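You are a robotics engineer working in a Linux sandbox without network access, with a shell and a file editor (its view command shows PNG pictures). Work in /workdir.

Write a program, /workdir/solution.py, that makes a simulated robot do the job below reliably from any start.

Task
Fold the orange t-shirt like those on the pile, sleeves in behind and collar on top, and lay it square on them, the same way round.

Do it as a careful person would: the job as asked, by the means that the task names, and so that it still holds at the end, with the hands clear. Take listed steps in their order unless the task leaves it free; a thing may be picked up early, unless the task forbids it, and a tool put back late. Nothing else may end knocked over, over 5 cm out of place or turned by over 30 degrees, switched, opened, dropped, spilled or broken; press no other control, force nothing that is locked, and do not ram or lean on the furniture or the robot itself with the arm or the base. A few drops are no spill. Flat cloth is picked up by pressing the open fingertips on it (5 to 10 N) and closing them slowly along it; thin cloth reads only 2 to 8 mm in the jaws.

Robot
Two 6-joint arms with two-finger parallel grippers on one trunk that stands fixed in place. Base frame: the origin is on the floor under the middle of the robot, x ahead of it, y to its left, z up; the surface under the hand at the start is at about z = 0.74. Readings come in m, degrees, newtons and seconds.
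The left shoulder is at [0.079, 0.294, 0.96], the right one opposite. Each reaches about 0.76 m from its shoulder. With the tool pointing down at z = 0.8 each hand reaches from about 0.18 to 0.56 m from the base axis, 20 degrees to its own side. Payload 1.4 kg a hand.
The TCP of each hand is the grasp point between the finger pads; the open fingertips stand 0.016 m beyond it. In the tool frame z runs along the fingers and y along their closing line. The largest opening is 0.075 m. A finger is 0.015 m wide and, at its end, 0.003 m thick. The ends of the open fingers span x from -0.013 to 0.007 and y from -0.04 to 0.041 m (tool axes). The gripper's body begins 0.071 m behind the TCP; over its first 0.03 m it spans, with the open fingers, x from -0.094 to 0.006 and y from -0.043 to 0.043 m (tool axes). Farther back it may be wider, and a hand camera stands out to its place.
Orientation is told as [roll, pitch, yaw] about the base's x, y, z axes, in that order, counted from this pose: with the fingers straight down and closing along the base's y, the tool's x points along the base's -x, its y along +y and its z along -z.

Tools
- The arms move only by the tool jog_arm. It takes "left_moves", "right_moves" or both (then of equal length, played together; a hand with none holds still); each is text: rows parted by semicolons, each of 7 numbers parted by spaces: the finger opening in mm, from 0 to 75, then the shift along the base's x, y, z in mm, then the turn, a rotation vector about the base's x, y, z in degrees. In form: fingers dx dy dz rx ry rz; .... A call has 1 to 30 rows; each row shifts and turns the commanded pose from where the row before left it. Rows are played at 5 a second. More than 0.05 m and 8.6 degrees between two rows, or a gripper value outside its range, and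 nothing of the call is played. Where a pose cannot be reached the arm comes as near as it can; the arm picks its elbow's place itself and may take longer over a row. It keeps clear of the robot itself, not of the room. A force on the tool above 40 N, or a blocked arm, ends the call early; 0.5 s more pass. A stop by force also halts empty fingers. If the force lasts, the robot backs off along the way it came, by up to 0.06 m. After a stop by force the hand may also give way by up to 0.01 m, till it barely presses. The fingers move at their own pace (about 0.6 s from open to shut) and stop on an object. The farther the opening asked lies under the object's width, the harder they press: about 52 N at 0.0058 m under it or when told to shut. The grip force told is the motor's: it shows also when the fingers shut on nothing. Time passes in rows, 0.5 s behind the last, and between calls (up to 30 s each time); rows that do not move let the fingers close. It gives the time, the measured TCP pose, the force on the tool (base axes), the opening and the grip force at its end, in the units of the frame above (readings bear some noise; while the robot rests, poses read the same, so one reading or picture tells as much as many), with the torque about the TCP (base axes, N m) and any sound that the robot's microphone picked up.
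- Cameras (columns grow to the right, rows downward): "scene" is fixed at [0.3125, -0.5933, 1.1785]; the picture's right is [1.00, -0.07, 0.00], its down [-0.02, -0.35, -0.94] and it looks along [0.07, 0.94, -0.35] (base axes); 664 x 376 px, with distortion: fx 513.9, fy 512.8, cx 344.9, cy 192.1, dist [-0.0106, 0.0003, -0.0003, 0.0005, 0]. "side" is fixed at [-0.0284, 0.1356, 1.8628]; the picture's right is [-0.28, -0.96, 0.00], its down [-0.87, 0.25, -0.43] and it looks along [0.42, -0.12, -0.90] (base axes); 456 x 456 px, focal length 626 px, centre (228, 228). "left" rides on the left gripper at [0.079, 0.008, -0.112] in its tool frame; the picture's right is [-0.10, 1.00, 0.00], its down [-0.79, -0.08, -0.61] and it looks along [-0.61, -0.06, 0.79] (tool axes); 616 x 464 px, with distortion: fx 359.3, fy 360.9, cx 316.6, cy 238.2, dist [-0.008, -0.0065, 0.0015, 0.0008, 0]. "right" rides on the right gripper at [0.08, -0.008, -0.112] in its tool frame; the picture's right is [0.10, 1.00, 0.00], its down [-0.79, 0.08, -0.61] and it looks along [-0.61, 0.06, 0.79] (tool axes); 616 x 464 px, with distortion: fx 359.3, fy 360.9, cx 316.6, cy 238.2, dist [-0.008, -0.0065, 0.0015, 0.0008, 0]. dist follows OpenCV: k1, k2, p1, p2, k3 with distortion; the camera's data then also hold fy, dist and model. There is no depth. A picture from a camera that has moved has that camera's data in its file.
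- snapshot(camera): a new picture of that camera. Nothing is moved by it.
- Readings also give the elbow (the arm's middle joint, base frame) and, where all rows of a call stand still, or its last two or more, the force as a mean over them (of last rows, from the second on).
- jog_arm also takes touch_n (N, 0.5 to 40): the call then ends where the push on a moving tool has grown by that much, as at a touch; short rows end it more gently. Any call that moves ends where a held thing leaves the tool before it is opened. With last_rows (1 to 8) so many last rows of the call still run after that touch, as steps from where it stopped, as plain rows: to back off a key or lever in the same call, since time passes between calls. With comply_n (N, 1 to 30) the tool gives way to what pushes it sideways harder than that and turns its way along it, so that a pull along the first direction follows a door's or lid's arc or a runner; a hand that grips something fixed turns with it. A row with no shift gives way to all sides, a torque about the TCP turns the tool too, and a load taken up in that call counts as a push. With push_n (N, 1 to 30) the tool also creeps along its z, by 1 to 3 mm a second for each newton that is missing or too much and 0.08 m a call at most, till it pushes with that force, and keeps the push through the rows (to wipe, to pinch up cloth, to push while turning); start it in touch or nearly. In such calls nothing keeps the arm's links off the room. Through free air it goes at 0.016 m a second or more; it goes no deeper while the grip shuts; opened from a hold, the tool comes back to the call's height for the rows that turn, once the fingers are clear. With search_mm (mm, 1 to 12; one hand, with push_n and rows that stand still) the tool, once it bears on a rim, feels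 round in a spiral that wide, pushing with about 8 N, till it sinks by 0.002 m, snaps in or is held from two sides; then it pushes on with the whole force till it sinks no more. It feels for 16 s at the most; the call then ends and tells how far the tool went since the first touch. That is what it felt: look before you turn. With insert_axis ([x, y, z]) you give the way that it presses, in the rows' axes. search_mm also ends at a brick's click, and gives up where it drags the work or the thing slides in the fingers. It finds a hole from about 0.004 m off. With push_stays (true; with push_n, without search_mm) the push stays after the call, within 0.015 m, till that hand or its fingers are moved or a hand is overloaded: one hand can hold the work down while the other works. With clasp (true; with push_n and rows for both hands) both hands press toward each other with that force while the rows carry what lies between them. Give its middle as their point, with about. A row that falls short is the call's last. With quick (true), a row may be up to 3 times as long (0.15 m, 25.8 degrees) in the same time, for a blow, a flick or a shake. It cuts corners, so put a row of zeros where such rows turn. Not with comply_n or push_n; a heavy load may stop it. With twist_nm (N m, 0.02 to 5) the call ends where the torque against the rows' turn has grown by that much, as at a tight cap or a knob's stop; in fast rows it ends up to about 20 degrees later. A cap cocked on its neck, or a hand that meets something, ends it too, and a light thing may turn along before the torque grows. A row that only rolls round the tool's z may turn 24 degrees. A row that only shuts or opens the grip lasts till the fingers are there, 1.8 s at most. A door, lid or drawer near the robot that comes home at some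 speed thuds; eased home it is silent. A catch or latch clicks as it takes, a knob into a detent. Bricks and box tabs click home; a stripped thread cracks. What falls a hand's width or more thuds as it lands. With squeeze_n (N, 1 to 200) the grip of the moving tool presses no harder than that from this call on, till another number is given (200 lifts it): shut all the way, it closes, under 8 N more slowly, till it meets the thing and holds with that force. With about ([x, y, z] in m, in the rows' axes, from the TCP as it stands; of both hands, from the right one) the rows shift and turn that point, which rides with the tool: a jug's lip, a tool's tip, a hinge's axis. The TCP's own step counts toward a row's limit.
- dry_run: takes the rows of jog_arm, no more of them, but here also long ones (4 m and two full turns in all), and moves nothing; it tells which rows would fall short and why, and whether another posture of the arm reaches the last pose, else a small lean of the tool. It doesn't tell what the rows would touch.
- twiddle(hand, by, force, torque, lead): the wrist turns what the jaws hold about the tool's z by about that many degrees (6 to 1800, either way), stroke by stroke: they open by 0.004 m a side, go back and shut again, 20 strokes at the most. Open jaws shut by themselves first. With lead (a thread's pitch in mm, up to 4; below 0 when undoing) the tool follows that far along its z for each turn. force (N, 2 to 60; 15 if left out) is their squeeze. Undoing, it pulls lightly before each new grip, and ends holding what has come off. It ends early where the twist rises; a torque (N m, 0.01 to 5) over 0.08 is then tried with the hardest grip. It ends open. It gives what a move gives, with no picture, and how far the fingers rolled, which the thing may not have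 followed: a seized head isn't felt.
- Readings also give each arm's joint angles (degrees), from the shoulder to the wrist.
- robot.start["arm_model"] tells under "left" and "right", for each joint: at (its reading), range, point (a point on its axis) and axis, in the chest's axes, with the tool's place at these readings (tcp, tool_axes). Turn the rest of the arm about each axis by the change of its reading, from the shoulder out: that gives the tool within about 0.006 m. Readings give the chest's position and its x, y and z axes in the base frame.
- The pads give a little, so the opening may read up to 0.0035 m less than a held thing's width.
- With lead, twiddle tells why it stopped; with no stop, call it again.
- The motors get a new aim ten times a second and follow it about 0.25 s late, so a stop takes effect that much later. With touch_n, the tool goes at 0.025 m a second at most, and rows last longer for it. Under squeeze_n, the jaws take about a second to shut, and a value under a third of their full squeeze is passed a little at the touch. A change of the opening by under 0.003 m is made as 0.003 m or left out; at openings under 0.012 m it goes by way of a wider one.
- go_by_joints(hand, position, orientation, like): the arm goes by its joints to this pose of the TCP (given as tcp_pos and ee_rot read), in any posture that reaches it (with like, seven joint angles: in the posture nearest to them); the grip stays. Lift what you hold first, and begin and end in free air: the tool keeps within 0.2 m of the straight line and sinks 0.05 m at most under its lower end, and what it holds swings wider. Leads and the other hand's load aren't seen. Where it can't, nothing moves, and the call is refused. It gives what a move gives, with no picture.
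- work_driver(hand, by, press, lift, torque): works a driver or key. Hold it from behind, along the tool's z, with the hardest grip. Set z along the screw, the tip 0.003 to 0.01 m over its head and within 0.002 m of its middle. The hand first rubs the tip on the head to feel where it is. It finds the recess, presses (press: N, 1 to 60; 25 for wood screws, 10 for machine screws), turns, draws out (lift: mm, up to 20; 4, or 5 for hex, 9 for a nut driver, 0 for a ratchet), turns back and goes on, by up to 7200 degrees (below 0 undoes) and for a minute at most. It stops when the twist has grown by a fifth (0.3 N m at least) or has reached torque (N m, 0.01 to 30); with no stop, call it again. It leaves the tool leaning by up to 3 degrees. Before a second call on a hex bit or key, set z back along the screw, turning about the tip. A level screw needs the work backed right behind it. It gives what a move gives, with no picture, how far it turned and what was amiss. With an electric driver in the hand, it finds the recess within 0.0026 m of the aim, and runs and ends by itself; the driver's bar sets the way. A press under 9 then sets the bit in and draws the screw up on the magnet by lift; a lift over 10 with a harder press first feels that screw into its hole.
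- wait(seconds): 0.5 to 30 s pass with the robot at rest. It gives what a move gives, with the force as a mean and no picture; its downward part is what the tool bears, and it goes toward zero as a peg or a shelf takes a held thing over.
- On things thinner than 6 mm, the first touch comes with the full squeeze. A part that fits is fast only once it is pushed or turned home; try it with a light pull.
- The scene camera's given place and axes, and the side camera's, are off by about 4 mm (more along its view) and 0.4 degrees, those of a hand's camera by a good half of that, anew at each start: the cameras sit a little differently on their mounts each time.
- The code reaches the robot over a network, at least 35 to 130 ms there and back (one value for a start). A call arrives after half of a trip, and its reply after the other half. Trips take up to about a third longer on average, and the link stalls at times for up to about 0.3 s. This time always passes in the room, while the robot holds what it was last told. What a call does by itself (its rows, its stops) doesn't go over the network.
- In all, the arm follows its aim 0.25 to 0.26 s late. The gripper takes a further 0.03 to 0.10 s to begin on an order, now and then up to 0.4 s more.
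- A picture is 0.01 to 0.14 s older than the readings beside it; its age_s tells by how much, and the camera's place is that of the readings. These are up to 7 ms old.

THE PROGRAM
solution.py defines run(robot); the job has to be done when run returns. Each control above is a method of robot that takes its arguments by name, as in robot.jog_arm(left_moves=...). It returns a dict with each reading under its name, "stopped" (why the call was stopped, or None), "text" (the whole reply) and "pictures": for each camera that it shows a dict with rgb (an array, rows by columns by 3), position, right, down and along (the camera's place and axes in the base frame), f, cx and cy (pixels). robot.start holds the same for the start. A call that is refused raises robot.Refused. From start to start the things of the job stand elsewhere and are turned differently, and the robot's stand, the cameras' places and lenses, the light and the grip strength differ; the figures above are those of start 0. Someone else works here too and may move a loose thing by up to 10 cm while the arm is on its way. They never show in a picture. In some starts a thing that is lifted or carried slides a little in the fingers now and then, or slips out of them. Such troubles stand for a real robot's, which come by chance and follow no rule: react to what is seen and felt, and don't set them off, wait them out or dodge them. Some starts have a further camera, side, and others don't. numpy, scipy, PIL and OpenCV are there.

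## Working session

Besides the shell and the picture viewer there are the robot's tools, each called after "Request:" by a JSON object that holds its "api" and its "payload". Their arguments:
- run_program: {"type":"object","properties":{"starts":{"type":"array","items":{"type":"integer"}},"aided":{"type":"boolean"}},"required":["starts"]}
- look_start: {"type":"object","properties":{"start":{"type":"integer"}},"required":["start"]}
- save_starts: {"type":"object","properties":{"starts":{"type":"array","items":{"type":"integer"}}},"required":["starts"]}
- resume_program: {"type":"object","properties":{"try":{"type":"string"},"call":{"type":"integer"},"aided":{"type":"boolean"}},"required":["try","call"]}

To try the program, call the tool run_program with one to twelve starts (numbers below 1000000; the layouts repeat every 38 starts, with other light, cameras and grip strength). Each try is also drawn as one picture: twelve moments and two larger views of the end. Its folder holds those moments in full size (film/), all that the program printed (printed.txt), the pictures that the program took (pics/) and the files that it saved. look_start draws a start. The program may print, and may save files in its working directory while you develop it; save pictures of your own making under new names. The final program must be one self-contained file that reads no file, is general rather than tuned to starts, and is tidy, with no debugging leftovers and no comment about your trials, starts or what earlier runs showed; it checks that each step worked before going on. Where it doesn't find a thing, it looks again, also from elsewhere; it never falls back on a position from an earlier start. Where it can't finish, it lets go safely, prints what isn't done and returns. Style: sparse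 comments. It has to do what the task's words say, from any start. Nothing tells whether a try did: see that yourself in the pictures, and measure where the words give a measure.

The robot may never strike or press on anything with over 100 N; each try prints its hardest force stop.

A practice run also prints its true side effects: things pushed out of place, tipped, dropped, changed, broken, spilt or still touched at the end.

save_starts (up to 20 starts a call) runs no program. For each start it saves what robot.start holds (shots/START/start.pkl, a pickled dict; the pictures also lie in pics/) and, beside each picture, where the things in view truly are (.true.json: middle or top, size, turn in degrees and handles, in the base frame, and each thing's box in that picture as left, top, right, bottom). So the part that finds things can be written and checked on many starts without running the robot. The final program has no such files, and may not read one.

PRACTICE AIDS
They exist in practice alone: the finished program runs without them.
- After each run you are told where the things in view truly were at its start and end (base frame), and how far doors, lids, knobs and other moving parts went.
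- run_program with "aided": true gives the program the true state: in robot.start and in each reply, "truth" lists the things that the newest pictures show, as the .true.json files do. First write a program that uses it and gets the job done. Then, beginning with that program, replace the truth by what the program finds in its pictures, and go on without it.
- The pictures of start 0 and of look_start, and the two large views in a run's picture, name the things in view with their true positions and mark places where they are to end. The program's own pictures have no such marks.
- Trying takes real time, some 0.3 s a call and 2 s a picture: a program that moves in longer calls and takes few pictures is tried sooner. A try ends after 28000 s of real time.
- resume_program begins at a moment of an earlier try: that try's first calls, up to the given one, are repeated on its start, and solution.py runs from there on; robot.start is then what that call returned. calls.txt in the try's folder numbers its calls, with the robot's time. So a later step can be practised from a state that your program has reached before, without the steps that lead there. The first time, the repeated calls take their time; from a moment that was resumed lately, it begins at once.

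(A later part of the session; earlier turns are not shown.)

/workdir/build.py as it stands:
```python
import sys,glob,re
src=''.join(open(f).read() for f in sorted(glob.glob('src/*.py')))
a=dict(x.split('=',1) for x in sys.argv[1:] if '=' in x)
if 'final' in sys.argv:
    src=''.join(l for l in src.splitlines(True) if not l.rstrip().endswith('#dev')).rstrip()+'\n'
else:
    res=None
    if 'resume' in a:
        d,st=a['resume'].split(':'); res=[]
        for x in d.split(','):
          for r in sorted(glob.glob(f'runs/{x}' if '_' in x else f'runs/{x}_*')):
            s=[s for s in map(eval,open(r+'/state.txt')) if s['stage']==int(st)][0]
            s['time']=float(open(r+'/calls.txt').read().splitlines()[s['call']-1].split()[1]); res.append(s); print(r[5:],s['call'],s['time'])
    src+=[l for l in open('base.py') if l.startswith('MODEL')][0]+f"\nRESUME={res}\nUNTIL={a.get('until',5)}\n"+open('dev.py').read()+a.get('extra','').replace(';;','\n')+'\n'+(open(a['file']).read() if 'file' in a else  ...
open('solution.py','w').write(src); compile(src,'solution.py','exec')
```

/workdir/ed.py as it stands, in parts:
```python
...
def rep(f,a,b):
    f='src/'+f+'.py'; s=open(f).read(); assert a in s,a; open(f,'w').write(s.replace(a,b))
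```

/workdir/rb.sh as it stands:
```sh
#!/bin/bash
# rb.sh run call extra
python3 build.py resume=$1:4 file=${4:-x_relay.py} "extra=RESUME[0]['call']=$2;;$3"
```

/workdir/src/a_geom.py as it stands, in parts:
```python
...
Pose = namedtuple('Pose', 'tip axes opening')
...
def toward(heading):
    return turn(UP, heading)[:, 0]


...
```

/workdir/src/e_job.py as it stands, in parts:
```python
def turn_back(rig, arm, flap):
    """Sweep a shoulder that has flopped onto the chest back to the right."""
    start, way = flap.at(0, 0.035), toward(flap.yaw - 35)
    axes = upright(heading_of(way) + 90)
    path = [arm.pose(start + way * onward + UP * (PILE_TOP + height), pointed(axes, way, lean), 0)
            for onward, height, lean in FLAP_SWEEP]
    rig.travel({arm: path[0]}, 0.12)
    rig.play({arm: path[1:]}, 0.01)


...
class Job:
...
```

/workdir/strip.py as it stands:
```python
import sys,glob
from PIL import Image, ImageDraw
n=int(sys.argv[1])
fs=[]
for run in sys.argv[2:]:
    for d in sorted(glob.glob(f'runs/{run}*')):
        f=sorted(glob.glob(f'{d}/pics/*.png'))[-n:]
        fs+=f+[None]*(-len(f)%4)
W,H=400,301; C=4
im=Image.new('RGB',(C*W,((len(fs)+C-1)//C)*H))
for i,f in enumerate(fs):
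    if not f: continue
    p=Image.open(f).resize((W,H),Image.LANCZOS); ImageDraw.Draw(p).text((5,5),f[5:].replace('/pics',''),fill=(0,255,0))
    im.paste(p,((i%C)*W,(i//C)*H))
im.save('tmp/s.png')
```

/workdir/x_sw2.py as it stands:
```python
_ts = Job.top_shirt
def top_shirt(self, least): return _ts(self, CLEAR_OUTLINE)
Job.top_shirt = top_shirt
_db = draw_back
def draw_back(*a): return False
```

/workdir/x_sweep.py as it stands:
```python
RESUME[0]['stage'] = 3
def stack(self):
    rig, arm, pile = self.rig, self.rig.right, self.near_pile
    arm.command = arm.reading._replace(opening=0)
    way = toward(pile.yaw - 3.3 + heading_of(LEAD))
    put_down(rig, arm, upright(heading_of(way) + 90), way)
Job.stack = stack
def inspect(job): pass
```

```bash
cd /workdir; cat runs/105*/printed.txt; cut -c1-150 runs/105*/log.txt | grep -v "pinch\|STAGE" | head -40; python3 strip.py 8 105
```

```text
151 266.6 travel overlook r [0.402 -0.413 0.950] err [-14   3  -2] [  4   1 -30] F [-5  2 -2] w 0.0751
# print 0.151 [-0.012 0.004] 4.000 0.189
# flap 0.306 [0.038 -0.014] -57.500
153 269.2 travel turn_back r [0.551 -0.457 0.837] err [-21   8  -2] [-25 -22 -30] F [-6  0 -1] w 0.0
154 275.5 turn_back square r [0.484 -0.592 0.872] err [-17   6 -22] [-17 -11 -30] F [ 1  0 -2] w 0.0
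155 277.8 travel overlook r [0.402 -0.413 0.950] err [-13  -2  -9] [  3   1 -31] F [ 5 -3  1] w 0.0751
# print 0.147 [-0.012 0.008] 4.500 0.188
# flap 0.025 [0.059 -0.033] -30.500
157 279.6 travel overlook r [0.424 -0.425 0.950] err [-16   3  -2] [  4   1 -31] F [-6  2 -3] w 0.0751
159 282.8 travel inspect r [0.397 -0.536 0.910] err [-11   8   8] [ 4  1 33] F [0 0 2] w 0.0751
161 287.7 travel inspect r [0.502 -0.343 0.910] err [-14   4  -9] [  3   2 -95] F [ 7 -2  1] w 0.0751
# END {'name': 'orange t-shirt', 'centre': [0.474, -0.454, 0.794], 'corners': [[0.354, -0.493, 0.789], [0.514, -0.577, 0.783], [0.597, -0.409, 0.799],
163 292.1 travel park r [0.320 -0.360 0.930] err [-14   4  -4] [ 5  2 26] F [ 3 -2  1] w 0.0
163 292.1 travel park l [0.320 0.360 0.930] err [1 0 2] [  3   0 -30] F [4 0 1] w 0.0
```

View /workdir/tmp/s.png

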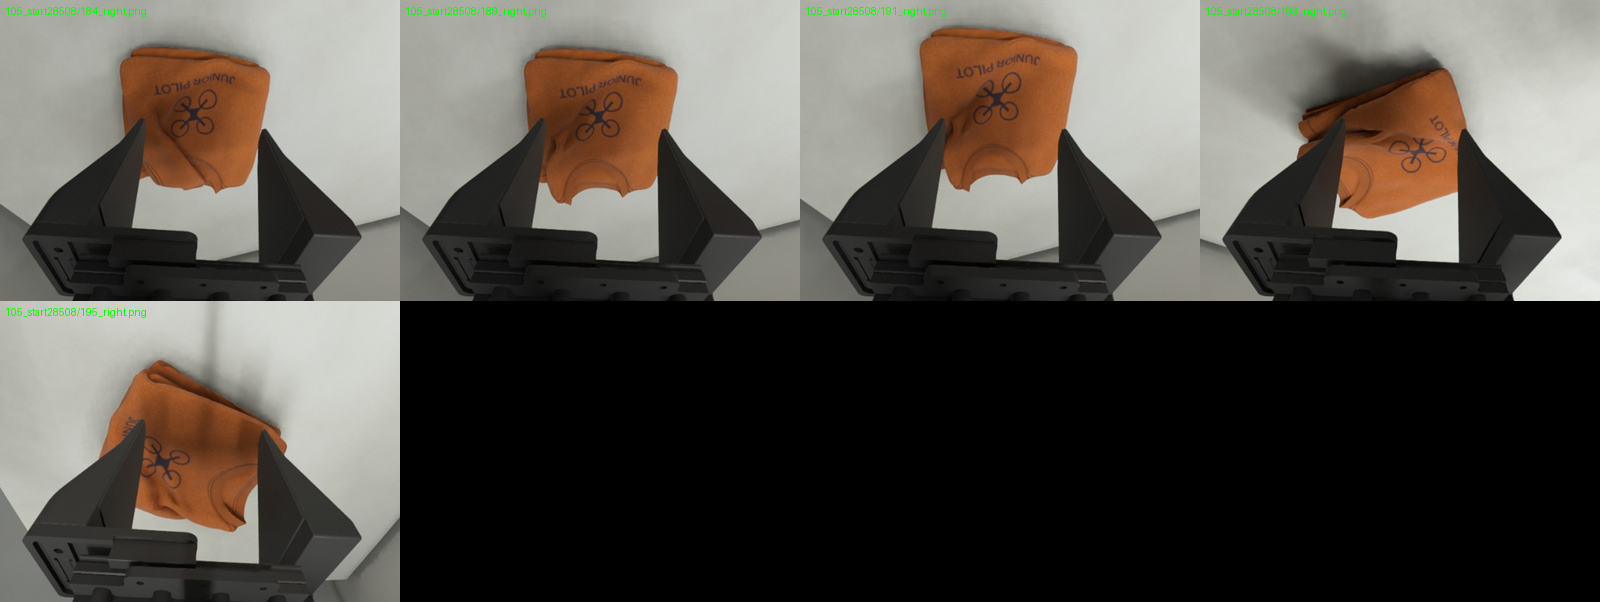

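```bash
cd /workdir && sed -i 's/toward(flap.yaw - 35)/toward(flap.yaw - 20)/' src/e_job.py && cat >> x_sw2.py <<'E'
_sq = Job.square
def square(self):
    a = self.rig.right
    a.command = Pose(a.command.tip + np.array([-0.013, 0.002, 0]), Rotation.from_rotvec([3.5, 0, 0], degrees=True).as_matrix() @ a.command.axes, a.command.opening)
    _sq(self)
Job.square = square
E
python3 build.py resume=097_start28508:4 file=x_sw2.py
```

```text
097_start28508 150 263.1
```

Request:
{"api": "resume_program", "payload": {"try": "097_start28508", "call": 150, "aided": true}}

```text
start 28508: the program ran to its end; ended at 292 s after 13 calls; force stops 0; side effects: none; picture: runs/106_start28508/film.png
truly, at the start (base frame, m): orange t-shirt middle [0.487, 0.027, 0.742], its own corners (two of the hem, then the upper outer ends) [[0.33, -0.211, 0.742], [0.211, 0.1, 0.742], [0.503, 0.303, 0.743], [0.684, -0.168, 0.743]], the middle of its top edge [0.676, 0.1, 0.742], 100% lying open; folded orange t-shirt middle [0.48, -0.455, 0.771], turned -118.0 degrees; folded orange t-shirt middle [0.489, -0.451, 0.75], turned -121.0 degrees
truly, at the end (base frame, m): orange t-shirt middle [0.474, -0.47, 0.794], its own corners (two of the hem, then the upper outer ends) [[0.561, -0.486, 0.791], [0.536, -0.53, 0.791], [0.518, -0.458, 0.79], [0.478, -0.506, 0.795]], the middle of its top edge [0.558, -0.548, 0.782], 28% lying open; folded orange t-shirt middle [0.481, -0.456, 0.771], turned -118.0 degrees; folded orange t-shirt middle [0.489, -0.452, 0.75], turned -121.0 degrees
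```

```bash
cd /workdir && echo 'pass' > /dev/null; sed -i '/^def inspect/d' x_sweep.py; ./rb.sh 092_start22814 155 "" x_sweep.py
```

```text
092_start22814 157 240.1
```

Request:
{"api": "resume_program", "payload": {"try": "092_start22814", "call": 155, "aided": true}}

```text
start 22814: the program ran to its end; ended at 288 s after 27 calls; force stops 0; side effects: none; picture: runs/107_start22814/film.png
truly, at the start (base frame, m): orange t-shirt middle [0.456, -0.115, 0.742], its own corners (two of the hem, then the upper outer ends) [[0.226, -0.283, 0.742], [0.223, 0.05, 0.742], [0.569, 0.138, 0.743], [0.573, -0.366, 0.743]], the middle of its top edge [0.659, -0.114, 0.742], 100% lying open; folded orange t-shirt middle [0.435, -0.554, 0.771], turned -66.0 degrees; folded orange t-shirt middle [0.442, -0.547, 0.75], turned -69.0 degrees
truly, at the end (base frame, m): orange t-shirt middle [0.435, -0.562, 0.793], its own corners (two of the hem, then the upper outer ends) [[0.522, -0.511, 0.791], [0.533, -0.544, 0.79], [0.438, -0.507, 0.791], [0.473, -0.584, 0.795]], the middle of its top edge [0.531, -0.524, 0.789], 28% lying open; folded orange t-shirt middle [0.437, -0.554, 0.771], turned -66.0 degrees; folded orange t-shirt middle [0.445, -0.547, 0.75], turned -69.0 degrees
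```

```bash
cd /workdir; for r in 106 107; do cat runs/$r*/printed.txt; grep "turn_back\|flap\|print" runs/$r*/log.txt | cut -c1-150; grep -o "'top_z': [0-9.]*" runs/$r*/log.txt | tail -1; done; python3 strip.py 4 106 107
```

```text
# print 0.129 [-0.017 0.000] -1.000 0.188
# flap 0.340 [0.036 -0.013] -52.500
153 269.2 travel turn_back r [0.536 -0.457 0.837] err [-5  7  0] [-32  -8 -17] F [-4  0  0] w 0.0
154 275.6 turn_back square r [0.506 -0.604 0.872] err [ -3   4 -21] [-22  -9 -16] F [ 4 -2 -1] w 0.0
# print 0.218 [-0.002 -0.010] -6.500 0.186
# flap 0.040 [0.037 -0.018] -39.500
'top_z': 0.828
# print 0.378 [0.036 -0.019] -13.500 0.198
# flap 0.319 [0.031 -0.011] -46.000
# print 0.139 [-0.010 -0.006] 5.000 0.190
# flap 0.306 [0.034 -0.010] -54.000
172 269.8 travel turn_back r [0.464 -0.512 0.837] err [-7 -4 -2] [-35  -1  44] F [0 0 3] w 0.0
173 276.2 turn_back square r [0.570 -0.617 0.872] err [ -8  -2 -32] [-26  -1  44] F [-1  1 -2] w 0.0
# print 0.172 [-0.008 -0.006] 3.500 0.191
# flap 0.039 [0.020 -0.012] -28.500
'top_z': 0.823
```

View /workdir/tmp/s.png

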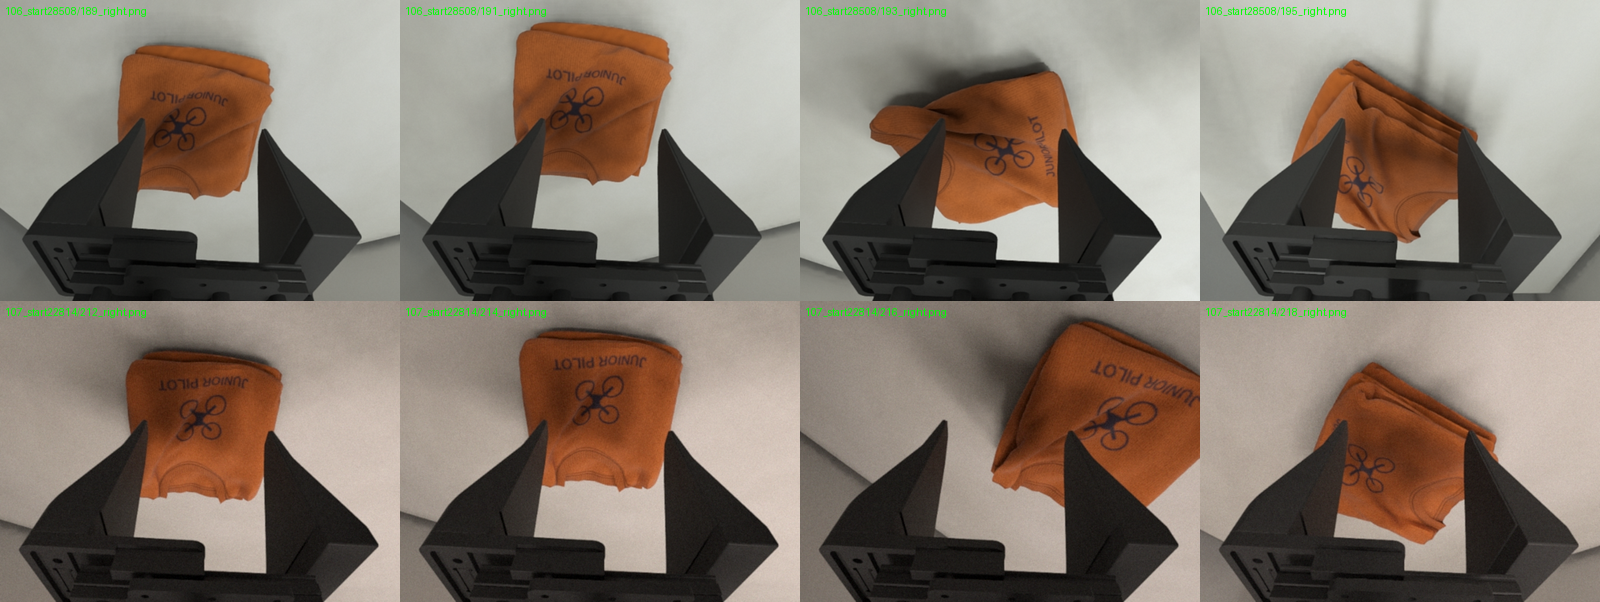

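```bash
cd /workdir && ls && cat src/e_job.py
```

```text
base.py
bp.sh
build.py
crease.py
dev.py
e1.py
ed.py
endv.py
ev.py
evs.sh
fem.py
fin.py
final_057.py
final_064.py
final_069.py
final_071.py
final_072.py
final_083.py
final_094.py
final_095.py
half.py
half2.py
held.py
keys.py
last.py
lib1.py
lk.py
mk.sh
mock.py
mock2.py
old
p.py
pics
probe_s.py
probe_w.py
rb.sh
runs
rz.py
sheet.py
sheets.py
shots
solution.py
sq.py
src
src_039
src_045
src_048
src_052
src_055
src_056
src_057
src_064
src_069
src_071
src_072
src_080
src_082
src_083
src_094
src_095
st.py
start0
strip.py
t1.py
t2.py
t3.py
t4.py
t5.py
t6.py
t7.py
t8.py
t_dry.py
tmp
top.py
top1.py
top2.py
u1.py
u2.py
u3.py
u4.py
u5.py
u6.py
u7.py
v1.py
v2.py
v3.py
v4.py
v5.py
v6.py
v7.py
v8.py
vis0.py
vis1.py
vis2.py
vis3.py
vis4.py
vis5.py
vis6.py
vis7.py
w1.py
w2.py
w3.py
w4.py
w5.py
w6.py
w7.py
x.py
x1.py
x2.py
x3.py
x4.py
x5.py
x6.py
x7.py
x8.py
x_fail.py
x_film.py
x_film2.py
x_ft.py
x_half.py
x_path.py
x_pull.py
x_relay.py
x_sw2.py
x_sweep.py
x_top.py
y1.py
y2.py
y3.py
y4.py
y5.py
y6.py
y7.py
y8.py
y9.py
z1.py
z2.py
z3.py
z4.py
z5.py
z6.py
z7.py
z8.py
def turn_back(rig, arm, flap):
    """Sweep a shoulder that has flopped onto the chest back to the right."""
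    start, way = flap.at(0, 0.035), toward(flap.yaw - 20)
    axes = upright(heading_of(way) + 90)
    path = [arm.pose(start + way * onward + UP * (PILE_TOP + height), pointed(axes, way, lean), 0)
            for onward, height, lean in FLAP_SWEEP]
    rig.travel({arm: path[0]}, 0.12)
    rig.play({arm: path[1:]}, 0.01)


def course(arm, packet, goal):
    """The way of a hand that tows a packet by its point LEAD from the table onto the pile.

    The packet follows like a cart with its axle behind the hand, the nearer the higher the hand is.
    Gives the hand's places and headings, and where the point would come to lie if it were dropped.
    """
    first, last = (toward(frame.yaw + heading_of(LEAD)) for frame in (packet, goal))
    start, end = packet.at(*LEAD) - TRAIL * first, goal.at(*LEAD) - TRAIL * last
    share = np.linspace(0, 1, 44)

    def plan(length, *bends):
        turns = wrapped(goal.yaw - packet.yaw) * share + 100 * np.sin(np.pi * np.outer(share, range(1, 7))) @ bends
        angles = np.radians(heading_of(first) + np.r_[turns, [turns[-1]] * 6])
        ways, steps = np.c_[np.cos(angles), np.sin(angles), 0 * angles], np.r_[0, [length / 43] * 43, [0.005] * 6]
        axle, run = start + np.cumsum(ways * steps[:, None], axis=0), np.cumsum(steps)
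        stages = [0, 0.05, 0.12, run[-1] - 0.07, run[-1] - 0.02, run[-1]]
        heights = np.interp(run, stages, [0, 0.08, TOW_HEIGHT, TOW_HEIGHT, PILE_TOP + 0.05, PILE_TOP + 0.016])
        places = axle + ways * np.interp(run, stages, TRAIL - np.array([0, 0.025, 0.081, 0.077, 0.02, 0]))[:, None]
        curvature = np.diff(angles) / steps[1:] * (1 + 0.5 * run[1:] / run[-1])
        # In a tight turn the packet's inner corner would stay behind, and the packet would roll over it.
        misfit = np.r_[(curvature / 10) ** 2, np.maximum(curvature, 0) / 3, np.diff(curvature[:43]) / 2, 10 * length,
                       3000 * (axle[-1] - end), 30 * np.maximum(arm.radius(places) - 0.595, 0)]
        return misfit, places + np.outer(heights, UP), ways, axle + TRAIL * ways

    return plan(*least_squares(lambda x: plan(*x)[0], np.r_[0.5, np.zeros(6)]).x)[1:]


class Job:
    def __init__(self, rig):
        self.rig = rig
        self.shirt = self.packet = self.pile = self.near_pile = None
        self.table_edge = self.packet_length = self.packet_width = None

    def find_shirt(self, views):
        guess = self.shirt or Frame(np.array([0.27, 0, 0]), 0)
        for offset in (0, 0.1, -0.1, 0):
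            rough = search(views, SHIRT, guess, 0.3, 45) if views else guess
            views = self.rig.survey(rough.at(0.18, 0) if rough else guess.at(0.18, offset))
            rough = search(views, SHIRT, rough or guess, 0.2, 45)
            if rough:
                self.shirt, quality = match(views, SHIRT, rough, calibrate=True)
                note('shirt', self.shirt, quality, [arm.skew for arm in self.rig.arms], error(self.shirt, 'shirt'))  #dev
                if quality > 0.7:
                    return views
            views += self.rig.look_round()
        raise Trouble('the shirt was not found lying flat')

    def find_pile(self):
        guess = self.pile or Frame(np.array([0.42, -0.45, 0]), -10)
        cloth = (self.packet, PILE) if self.packet else (self.shirt, SHIRT)
        for offset in (0, 0, -0.12, 0.12, 0, 0):
            view = self.rig.overlook(guess.at(-0.07, offset), guess.yaw, 0.21)
            rough = search([view], PILE, Frame(guess.origin, 0), 0.25, 45, cloth)
            if rough:
                pile, quality = match([view], PILE, rough)
                note('pile', pile, quality, error(pile, 'pile'))  #dev
                if quality > 0.8 and np.less(pile.gap(guess), (0.035, 8)).all() and not offset:
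                    self.pile = pile
                    return
                guess = pile if quality > 0.6 else rough
        raise Trouble('the pile was not found')

    def sight_pile(self):
        """Find the pile again. Gives its frame as seen from close by, where the arm's own errors cancel."""
        for _ in range(3):
            self.find_pile()
            pile, quality = match([self.rig.overlook(self.pile.at(-0.06, -0.035), self.pile.yaw, 0.1)], PILE, self.pile)
            note('close', pile, quality, error(pile, 'pile'))  #dev
            if quality > 0.6 and np.less(pile.gap(self.pile), (0.03, 6)).all():
                return pile
        raise Trouble('the pile could not be made out from close by')

    def pile_side(self):
        return self.pile.at(*PILE.outline.T)[:, 1].max()

    def cloth(self, middle, height):
        for offset in (0, 0.06, -0.06):
            points = silhouette(self.rig.survey(middle + [offset, 0, 0]), Frame(middle, 0), height, self.pile)
            if points is not None:
                return points
        raise Trouble('the shirt was lost from sight')

    def prepare(self):
        views = self.find_shirt([View(picture, getattr(self.rig, name, None))
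                                 for name, picture in self.rig.robot.start['pictures'].items()])
        self.table_edge = table_edge(views + self.rig.look_round(), self.shirt.at(*SHIRT.outline.T)[:, 0].min())
        self.find_pile()
        self.place_shirt()

    def place_shirt(self):
        """Slide the shirt to where both hands reach all of it."""
        goal = Frame(np.array([max(0.23, self.table_edge + 0.004), max(0, self.pile_side() + 0.262), 0]), 2)
        note('edge', self.table_edge, 'goal', goal)  #dev
        for distance, angle in ((0.012, 3), (0.02, 4), (0.025, 5), (0.03, 6), (0.03, 6)):
            if np.less(self.shirt.gap(goal), (distance, angle)).all():
                return
            drag(self.rig, self.shirt, goal)
            self.shirt = goal
            self.find_shirt([])
        raise Trouble('the shirt could not be slid within reach')

    def fold_hem(self, arm, corner=None):
        """Lay a corner of the hem onto the shirt's back. False if that corner wasn't got hold of."""
        rig, shirt = self.rig, self.shirt
        corner = shirt.at(*SHIRT.outline[1] * [1, arm.side]) if corner is None else corner
        out, axes = arm.side * shirt.v, pointed(upright(shirt.yaw), -shirt.u, 8)
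        rig.make_room(arm)
        held = pinch(rig, arm, corner, out, HEM_GRIP, self.pile, axes, 0.018 * shirt.u)
        if held is not None:
            end = shirt.at(0.018, arm.side * (2 * HALF_WIDTH - 0.138))
            lay_in(rig, arm, held, end, out, axes, lean=22, count=12, release=HEM_RELEASE)
        return held is not None

    def fold_in(self, arm, corner, end):
        """Lay a corner that lies outside the fold line onto the shirt's back."""
        rig, shirt = self.rig, self.shirt
        out = arm.side * shirt.v
        rig.make_room(arm)
        held = pinch(rig, arm, corner, out, SLEEVE_GRIP, self.pile)
        if held is not None:
            lay_in(rig, arm, held, end, out, upright(shirt.yaw), lean=15, count=20, release=SLEEVE_RELEASE)

    def fold_side(self, arm):
        """Fold in whatever still lies outside the fold line on one side."""
        shirt, out = self.shirt, arm.side * self.shirt.v
        for _ in range(5):
            cloth = self.cloth(shirt.at(0.2, 0), 0.005)
            u, v = (shirt.local(cloth) * [1, arm.side]).T
            note('profile', arm.name, [v[abs(u - a) < 0.01].max(initial=0) for a in (0.02, 0.1, 0.2, 0.3, 0.38)], v.max(), u[v.argmax()])  #dev
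            if v.max() < HALF_WIDTH + 0.035:
                return
            corner = outermost(cloth, out)
            if v[u < 0.06].max(initial=0) > HALF_WIDTH + 0.04:
                self.fold_hem(arm, outermost(cloth[u < 0.1], unit(out - shirt.u)))
            elif v.max() > 0.19:
                self.fold_in(arm, corner, shirt.at(0.336, arm.side * (2 * HALF_WIDTH - 0.225) + 0.004))
            else:
                self.fold_in(arm, corner, corner - out * (2 * (v.max() - HALF_WIDTH) - SLEEVE_GRIP.depth))
        raise Trouble(f'the {arm.name} side could not be folded in')

    def fold_sides(self):
        right, left = self.rig.arms
        for _ in range(3):
            if self.fold_hem(right):
                break
            self.find_shirt([])
            self.place_shirt()
        self.fold_side(right)
        left_half = Shape(SHIRT.outline[:11], SHIRT.heights)
        shirt, quality = match([self.rig.look(right), self.rig.look(left)], left_half, self.shirt)
        note('left half', shirt, quality, shirt.gap(self.shirt))  #dev
        if quality > 0.6:
            self.shirt = shirt
        self.fold_hem(left)
        self.fold_side(left)

    def fold_half(self):
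        """Bring the shoulders over to the hem, which turns the chest and the collar up."""
        rig = self.rig
        middle = self.shirt.at(0.22, 0)
        for attempt in range(5):
            cloth = self.cloth(middle, 0.006)
            frame, size = box(cloth, 0)
            middle = frame.origin
            note('strip', frame, size)  #dev
            if size[0] < 0.3:
                self.packet = Frame(middle, frame.yaw + 180)
                return
            aside = frame.at(0.19, 0)[1]
            if abs(aside) > 0.03 + 0.01 * attempt:
                shove(rig, rig.right if aside < 0 else rig.left, frame.at(0.05, 0), frame.at(0.05, -0.7 * aside))
                continue
            u, v = frame.local(cloth).T
            hem = np.percentile(u[abs(v) < 0.07], 0.5)
            self.bring_over(Frame(frame.at(hem, v[abs(u - hem - 0.05) < 0.03].mean()), frame.yaw), cloth)
        raise Trouble('the shirt could not be folded in half')

    def bring_over(self, strip, cloth):
        rig = self.rig
        rig.travel({arm: arm.pose(strip.at(0.3, arm.side * 0.17, 0.11), upright(strip.yaw - arm.side * 32), 0.03)
                    for arm in rig.arms})
        for arm in rig.arms:
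            out = toward(strip.yaw + arm.side * 58)
            if pinch(rig, arm, outermost(cloth, out), out, SHOULDER_GRIP, self.pile) is None:
                return let_go(rig, *rig.arms)
        # Each hand goes to its mirror image across the fold, or the cloth would slew the lower half round.
        strip = Frame(strip.origin, heading_of(rig.right.tip + rig.left.tip - 2 * strip.origin))
        held = strip.local(np.array([arm.tip for arm in rig.arms]))
        note('held', strip, held)  #dev
        paths = {}
        for arm, (u, v) in zip(rig.arms, held):
            end = strip.at(SHOULDER_END[arm.name] + held[:, 0].mean() - u, v + arm.side * 0.004)
            axes = pointed(pointed(upright(strip.yaw - arm.side * 90), -arm.side * strip.v, 26), strip.u, 5)
            paths[arm] = [arm.pose(tip, blend(arm.aim.axes, axes, share), 0)
                          for share, tip in arc(raised(arm.aim.tip, 0), end, SHOULDER_ARC, 26)]
        if carry(rig, paths):
            # Pinching shifts the lower half a little, so the last of the way goes by where the hem now is.
            hem = np.mean([rig.look(arm).hem(strip) for arm in rig.arms])
            note('hem', hem)  #dev
            rig.play({arm: lay_shoulder(arm, np.clip(0.016 - 0.8 * hem, 0, 0.03), -strip.u) for arm in rig.arms})

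    def turn_packet(self):
        """Spin the packet till the corner that it is towed by points ahead and to the right. Gives its points."""
        rig = self.rig
        spot = np.array([max(0.37, self.table_edge + 0.15), max(-0.06, self.pile_side() + 0.2), 0])
        even_arc = 2 * (heading_of(self.pile.origin - spot) - heading_of(LEAD)) - self.pile.yaw

        def cost(frame):
            return abs(frame.yaw - even_arc) + 3000 * max(0, rig.right.radius(frame.at(*LEAD)) - 0.47)

        goal = min((Frame(spot, yaw) for yaw in range(88, 121, 4)), key=cost)
        for _ in range(4):
            spin = wrapped(goal.yaw - self.packet.yaw)
            shove(rig, rig.right, self.packet.origin, goal.origin, spin / 0.88)
            cloth = self.cloth(goal.origin, 0.012)
            self.packet, (self.packet_length, self.packet_width) = box(cloth, goal.yaw - 0.25 * spin)
            note('packet', self.packet, self.packet_length, self.packet_width, error(self.packet, 'packet'))  #dev
            if np.less(self.packet.gap(goal), (0.05, 22)).all():
                return cloth
        raise Trouble('the folded shirt could not be turned')

    def tow(self, cloth, pile):
        """Draw the packet onto the pile by a corner of its fold. False if that corner wasn't got hold of."""
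        rig, arm = self.rig, self.rig.right

        def take(corner, way):
            return pinch(rig, arm, corner, way, PACKET_GRIP, pile, upright(heading_of(way) + 90))

        def pose(tip, way):
            return arm.pose(tip, pointed(upright(heading_of(way) + 90), -way, 20), 0)

        way = toward(self.packet.yaw + heading_of(LEAD))
        held = take(outermost(cloth, way), way)
        if held is None:
            return False
        packet = Frame(self.packet.origin + held - self.packet.at(*LEAD), self.packet.yaw)
        # It lags behind the turn, and is laid down a little short, since it can only be pulled square.
        aside = np.clip(0.8 * (PILE_WIDTH - self.packet_width), -0.012, 0.012)
        goal = Frame(pile.at(0.028, aside), pile.yaw - 3.3)
        note('goal', goal)  #dev
        places, ways, drops = course(arm, packet, goal)
        path, done = list(map(pose, places, ways)), 1
        for _ in range(4):
            rig.play({arm: path[done:] + path[-1:]}, 0.02)
            done = progress(arm, path)
            if np.linalg.norm(drops[done] - drops[-1]) < 0.025:
                break
            note('SLIP')  #dev
            if not arm.holds():
                on_pile = outside(pile.local(drops[done:done + 1]), PILE.outline)[0] < 0.01
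                corner = raised(drops[done] + ways[done] * PACKET_GRIP.depth, PILE_TOP if on_pile else 0)
                if take(corner, ways[done]) is None:
                    raise Trouble('the folded shirt slipped from the hand')
        else:
            raise Trouble('the folded shirt could not be drawn onto the pile')
        rig.settle({arm: places[-1]}, 0.004)
        peek(rig, arm)  #dev
        put_down(rig, arm, upright(heading_of(ways[-1]) + 90), ways[-1])
        return True

    def stack(self):
        for _ in range(3):
            cloth = self.turn_packet()
            self.rig.make_room(self.rig.right)
            self.near_pile = self.sight_pile()
            if self.tow(cloth, self.near_pile):
                return
        raise Trouble('the folded shirt could not be got hold of')

    def top_shirt(self, least):
        """Frames on the shirt that lies on the pile and, if a shoulder has flopped over, on the edge of that flap.

        They are carried over to the pile as seen from close by.
        """
        def carried(frame):
            return Frame(self.near_pile.at(*self.pile.local(frame.origin)),
                         self.near_pile.yaw + frame.yaw - self.pile.yaw)

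        for aside in (0, 0.05, -0.05):
            view = self.rig.overlook(self.pile.at(-0.095, aside), self.pile.yaw, 0.21)
            fold, clearness = view.fold_edge(self.pile, (-0.16, -0.025), 0.12)
            left, right = view.sides(fold)
            packet = Frame(fold.at(HALF_LENGTH, (left - right) / 2), fold.yaw)
            note('print', clearness, self.pile.local(packet.origin), fold.yaw - self.pile.yaw, left + right)  #dev
            if clearness > least and abs(left + right - PILE_WIDTH) < 0.06:
                flap, clearness = view.fold_edge(Frame(packet.at(0.045, -0.025), packet.yaw - 50), (-0.04, 0.04), 0.08)
                note('flap', clearness, packet.local(flap.origin), flap.yaw - packet.yaw)  #dev
                return carried(packet), carried(flap) if clearness > CLEAR_FLAP else None
        raise Trouble('the shirt was not seen lying flat on the pile')

    def square(self):
        rig, arm = self.rig, self.rig.right
        # A long packet has to overhang at both ends. So does a very short one, whose collar unrolls in the tow.
        overhang = np.interp(self.packet_length - PILE_LENGTH, [-0.028, -0.018, 0, 0.024], [0.01, 0, 0, 0.012])
        goal = Frame(self.near_pile.at(-0.009 - overhang, 0), self.near_pile.yaw)
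        packet, flap = self.top_shirt(CLEAR_SHADOW)
        for limits in ((0.009, 3.5), (0.018, 10), (0.022, 11)):
            if np.less(packet.gap(goal), limits).all() or not draw_back(rig, arm, packet, goal, self.near_pile):
                break
            packet, flap = self.top_shirt(CLEAR_OUTLINE)
        for _ in range(2):
            if flap:
                turn_back(rig, arm, flap)
                packet, flap = self.top_shirt(CLEAR_OUTLINE)
        if not np.less(packet.gap(goal), (0.025, 12)).all():
            raise Trouble('the shirt does not lie square on the pile')
        if flap:
            raise Trouble('a shoulder lies turned over on the chest')
        if max(self.packet_length - PILE_LENGTH, abs(self.packet_width - PILE_WIDTH)) > 0.025:
            raise Trouble('the folded shirt is not the size of those on the pile')


def run(robot):
    rig = Rig(robot)
    job = Job(rig)
    steps = [(job.prepare, 'bringing the shirt within reach'), (job.fold_sides, 'folding the sleeves in'),
             (job.fold_half, 'folding the shirt in half'), (job.stack, 'laying it on the pile'),
             (job.square, 'squaring it with the pile')]
    steps = staged(job, steps)  #dev
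    try:
        while steps:
            steps[0][0]()
            steps.pop(0)
    except (Trouble, robot.Refused) as trouble:
        print(f'Stopped, because {trouble}. Not done: ' + ', '.join(name for _, name in steps))
        with suppress(robot.Refused):
            let_go(rig, *rig.arms)
    inspect(job)  #dev
    with suppress(Trouble, robot.Refused):
        rig.park(*rig.arms)
```

```bash
cd /workdir && cp final_095.py solution.py && cat build.py && cat rb.sh && cat x_sweep.py x_sw2.py && diff -r src src_095 | head -200
```

```text
import sys,glob,re
src=''.join(open(f).read() for f in sorted(glob.glob('src/*.py')))
a=dict(x.split('=',1) for x in sys.argv[1:] if '=' in x)
if 'final' in sys.argv:
    src=''.join(l for l in src.splitlines(True) if not l.rstrip().endswith('#dev')).rstrip()+'\n'
else:
    res=None
    if 'resume' in a:
        d,st=a['resume'].split(':'); res=[]
        for x in d.split(','):
          for r in sorted(glob.glob(f'runs/{x}' if '_' in x else f'runs/{x}_*')):
            s=[s for s in map(eval,open(r+'/state.txt')) if s['stage']==int(st)][0]
            s['time']=float(open(r+'/calls.txt').read().splitlines()[s['call']-1].split()[1]); res.append(s); print(r[5:],s['call'],s['time'])
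    src+=[l for l in open('base.py') if l.startswith('MODEL')][0]+f"\nRESUME={res}\nUNTIL={a.get('until',5)}\n"+open('dev.py').read()+a.get('extra','').replace(';;','\n')+'\n'+(open(a['file']).read() if 'file' in a else '')
open('solution.py','w').write(src); compile(src,'solution.py','exec')
#!/bin/bash
# rb.sh run call extra
python3 build.py resume=$1:4 file=${4:-x_relay.py} "extra=RESUME[0]['call']=$2;;$3"
RESUME[0]['stage'] = 3
def stack(self):
    rig, arm, pile = self.rig, self.rig.right, self.near_pile
    arm.command = arm.reading._replace(opening=0)
    way = toward(pile.yaw - 3.3 + heading_of(LEAD))
    put_down(rig, arm, upright(heading_of(way) + 90), way)
Job.stack = stack
_ts = Job.top_shirt
def top_shirt(self, least): return _ts(self, CLEAR_OUTLINE)
Job.top_shirt = top_shirt
_db = draw_back
def draw_back(*a): return False
_sq = Job.square
def square(self):
    a = self.rig.right
    a.command = Pose(a.command.tip + np.array([-0.013, 0.002, 0]), Rotation.from_rotvec([3.5, 0, 0], degrees=True).as_matrix() @ a.command.axes, a.command.opening)
    _sq(self)
Job.square = square
diff -r src/a_geom.py src_095/a_geom.py
51d50
< CLEAR_FLAP = 0.15
74,76d72
< # The way of fingertips that get under a flap on the pile and turn it back: onward, height, lean.
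< FLAP_SWEEP = [(-0.02, 0.055, 35), (-0.02, 0.024, 35), (0.012, 0.024, 35), (0.04, 0.028, 35), (0.08, 0.028, 30),
<               (0.13, 0.024, 20), (0.13, 0.09, 20)]
diff -r src/b_vis.py src_095/b_vis.py
78,82c78,79
<     def fold_edge(self, near, span, length):
<         """The clearest edge of cloth on the pile that runs across a frame, within a span of its u.
< 
<         Gives a frame on the edge, and how clearly it shows by its shadow or outline.
<         """
---
>     def fold_edge(self, pile):
>         """A frame on the fold of the pile's top shirt, and how clearly the fold shows by its shadow or outline."""
85c82
<         us, vs = np.meshgrid(np.arange(*span, 0.001), np.linspace(-length / 2, length / 2, 31), indexing='ij')
---
>         us, vs = np.meshgrid(np.arange(-0.16, -0.025, 0.001), np.arange(-0.06, 0.061, 0.004), indexing='ij')
87,88c84,85
<         for yaw in near.yaw + np.arange(-22, 22.1, 0.5):
<             frame = Frame(near.origin, yaw)
---
>         for yaw in pile.yaw + np.arange(-22, 22.1, 0.5):
>             frame = Frame(pile.origin, yaw)
diff -r src/e_job.py src_095/e_job.py
1,10d0
< def turn_back(rig, arm, flap):
<     """Sweep a shoulder that has flopped onto the chest back to the right."""
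<     start, way = flap.at(0, 0.035), toward(flap.yaw - 20)
<     axes = upright(heading_of(way) + 90)
<     path = [arm.pose(start + way * onward + UP * (PILE_TOP + height), pointed(axes, way, lean), 0)
<             for onward, height, lean in FLAP_SWEEP]
<     rig.travel({arm: path[0]}, 0.12)
<     rig.play({arm: path[1:]}, 0.01)
< 
< 
281,288c271
<         """Frames on the shirt that lies on the pile and, if a shoulder has flopped over, on the edge of that flap.
< 
<         They are carried over to the pile as seen from close by.
<         """
<         def carried(frame):
<             return Frame(self.near_pile.at(*self.pile.local(frame.origin)),
<                          self.near_pile.yaw + frame.yaw - self.pile.yaw)
< 
---
>         """The frame of the shirt that lies on the pile, carried over to the pile as seen from close by."""
291c274
<             fold, clearness = view.fold_edge(self.pile, (-0.16, -0.025), 0.12)
---
>             fold, clearness = view.fold_edge(self.pile)
293,294c276,277
<             packet = Frame(fold.at(HALF_LENGTH, (left - right) / 2), fold.yaw)
<             note('print', clearness, self.pile.local(packet.origin), fold.yaw - self.pile.yaw, left + right)  #dev
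---
>             middle = self.pile.local(fold.at(HALF_LENGTH, (left - right) / 2))
>             note('print', clearness, middle, fold.yaw - self.pile.yaw, left + right)  #dev
296,298c279
<                 flap, clearness = view.fold_edge(Frame(packet.at(0.045, -0.025), packet.yaw - 50), (-0.04, 0.04), 0.08)
<                 note('flap', clearness, packet.local(flap.origin), flap.yaw - packet.yaw)  #dev
<                 return carried(packet), carried(flap) if clearness > CLEAR_FLAP else None
---
>                 return Frame(self.near_pile.at(*middle), self.near_pile.yaw + fold.yaw - self.pile.yaw)
302,304c283
<         rig, arm = self.rig, self.rig.right
<         # A long packet has to overhang at both ends. So does a very short one, whose collar unrolls in the tow.
<         overhang = np.interp(self.packet_length - PILE_LENGTH, [-0.028, -0.018, 0, 0.024], [0.01, 0, 0, 0.012])
---
>         overhang = np.clip((self.packet_length - PILE_LENGTH) / 2, 0, 0.012)
306c285
<         packet, flap = self.top_shirt(CLEAR_SHADOW)
---
>         packet = self.top_shirt(CLEAR_SHADOW)
308c287,289
<             if np.less(packet.gap(goal), limits).all() or not draw_back(rig, arm, packet, goal, self.near_pile):
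---
>             if np.less(packet.gap(goal), limits).all():
>                 return
>             if not draw_back(self.rig, self.rig.right, packet, goal, self.near_pile):
310,314c291
<             packet, flap = self.top_shirt(CLEAR_OUTLINE)
<         for _ in range(2):
<             if flap:
<                 turn_back(rig, arm, flap)
<                 packet, flap = self.top_shirt(CLEAR_OUTLINE)
---
>             packet = self.top_shirt(CLEAR_OUTLINE)
317,319c294
<         if flap:
<             raise Trouble('a shoulder lies turned over on the chest')
<         if max(self.packet_length - PILE_LENGTH, abs(self.packet_width - PILE_WIDTH)) > 0.025:
---
>         if max(abs(self.packet_length - PILE_LENGTH), abs(self.packet_width - PILE_WIDTH)) > 0.025:
```

```bash
cd /workdir && python3 - <<'E'
from ed import *
rep('e_job','toward(flap.yaw - 20)','toward(flap.yaw - 33)')
rep('a_geom','''(0.08, 0.028, 30),
              (0.13, 0.024, 20), (0.13, 0.09, 20)]''','''(0.075, 0.029, 30),
              (0.105, 0.034, 25), (0.115, 0.09, 25)]''')
E
grep -n -A2 "^FLAP_SWEEP" src/a_geom.py; python3 build.py resume=097_start28508:4 file=x_sw2.py
```

```text
75:FLAP_SWEEP = [(-0.02, 0.055, 35), (-0.02, 0.024, 35), (0.012, 0.024, 35), (0.04, 0.028, 35), (0.075, 0.029, 30),
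76-              (0.105, 0.034, 25), (0.115, 0.09, 25)]
77-
097_start28508 150 263.1
```

Request:
{"api": "resume_program", "payload": {"try": "097_start28508", "call": 150}}

```text
start 28508: the program ran to its end; ended at 292 s after 13 calls; force stops 0; side effects: none; picture: runs/108_start28508/film.png
truly, at the start (base frame, m): orange t-shirt middle [0.487, 0.027, 0.742], its own corners (two of the hem, then the upper outer ends) [[0.33, -0.211, 0.742], [0.211, 0.1, 0.742], [0.503, 0.303, 0.743], [0.684, -0.168, 0.743]], the middle of its top edge [0.676, 0.1, 0.742], 100% lying open; folded orange t-shirt middle [0.48, -0.455, 0.771], turned -118.0 degrees; folded orange t-shirt middle [0.489, -0.451, 0.75], turned -121.0 degrees
truly, at the end (base frame, m): orange t-shirt middle [0.474, -0.454, 0.794], its own corners (two of the hem, then the upper outer ends) [[0.561, -0.485, 0.791], [0.539, -0.514, 0.79], [0.512, -0.44, 0.79], [0.479, -0.491, 0.796]], the middle of its top edge [0.571, -0.502, 0.788], 27% lying open; folded orange t-shirt middle [0.481, -0.456, 0.771], turned -118.0 degrees; folded orange t-shirt middle [0.489, -0.452, 0.75], turned -121.0 degrees
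```

```bash
cd /workdir && cat runs/108_*/printed.txt; python3 strip.py 4 105 108; ./rb.sh 092_start22814 155 "" x_sweep.py
```

```text
092_start22814 157 240.1
```

View /workdir/tmp/s.png

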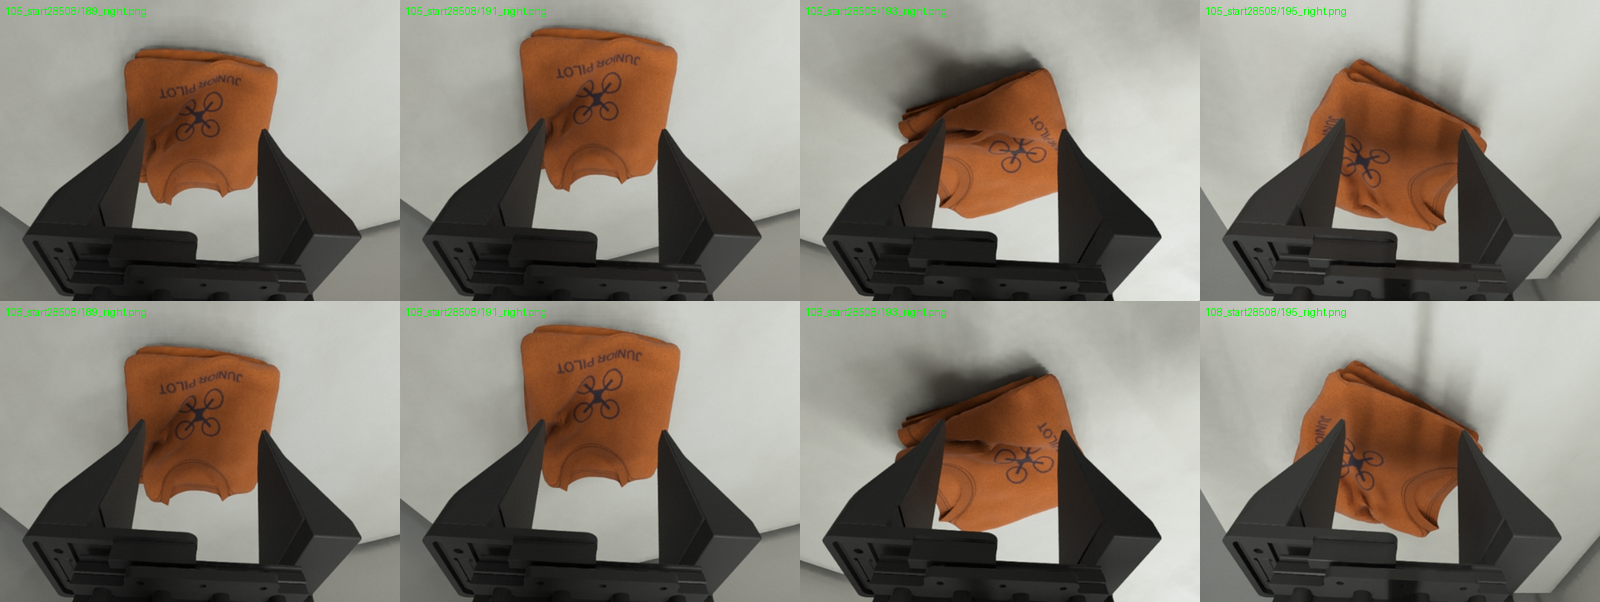

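Request:
{"api": "resume_program", "payload": {"try": "092_start22814", "call": 155}}

```text
start 22814: the program ran to its end; ended at 288 s after 27 calls; force stops 0; side effects: none; picture: runs/109_start22814/film.png
truly, at the start (base frame, m): orange t-shirt middle [0.456, -0.115, 0.742], its own corners (two of the hem, then the upper outer ends) [[0.226, -0.283, 0.742], [0.223, 0.05, 0.742], [0.569, 0.138, 0.743], [0.573, -0.366, 0.743]], the middle of its top edge [0.659, -0.114, 0.742], 100% lying open; folded orange t-shirt middle [0.435, -0.554, 0.771], turned -66.0 degrees; folded orange t-shirt middle [0.442, -0.547, 0.75], turned -69.0 degrees
truly, at the end (base frame, m): orange t-shirt middle [0.434, -0.565, 0.793], its own corners (two of the hem, then the upper outer ends) [[0.522, -0.515, 0.791], [0.532, -0.549, 0.79], [0.437, -0.51, 0.791], [0.472, -0.587, 0.796]], the middle of its top edge [0.531, -0.529, 0.789], 28% lying open; folded orange t-shirt middle [0.437, -0.554, 0.771], turned -66.0 degrees; folded orange t-shirt middle [0.444, -0.547, 0.75], turned -69.0 degrees
```

```bash
cd /workdir; python3 strip.py 4 107 109; python3 build.py final && cp solution.py final_110.py && rm -rf src_110 && cp -r src src_110; awk 'length>120' solution.py | wc -l; wc -l solution.py; python3 -m pyflakes solution.py; grep -n "note(\|#dev\|peek\|inspect\|staged" solution.py
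```

```text
0
1098 solution.py
python3.13: No module named pyflakes
```

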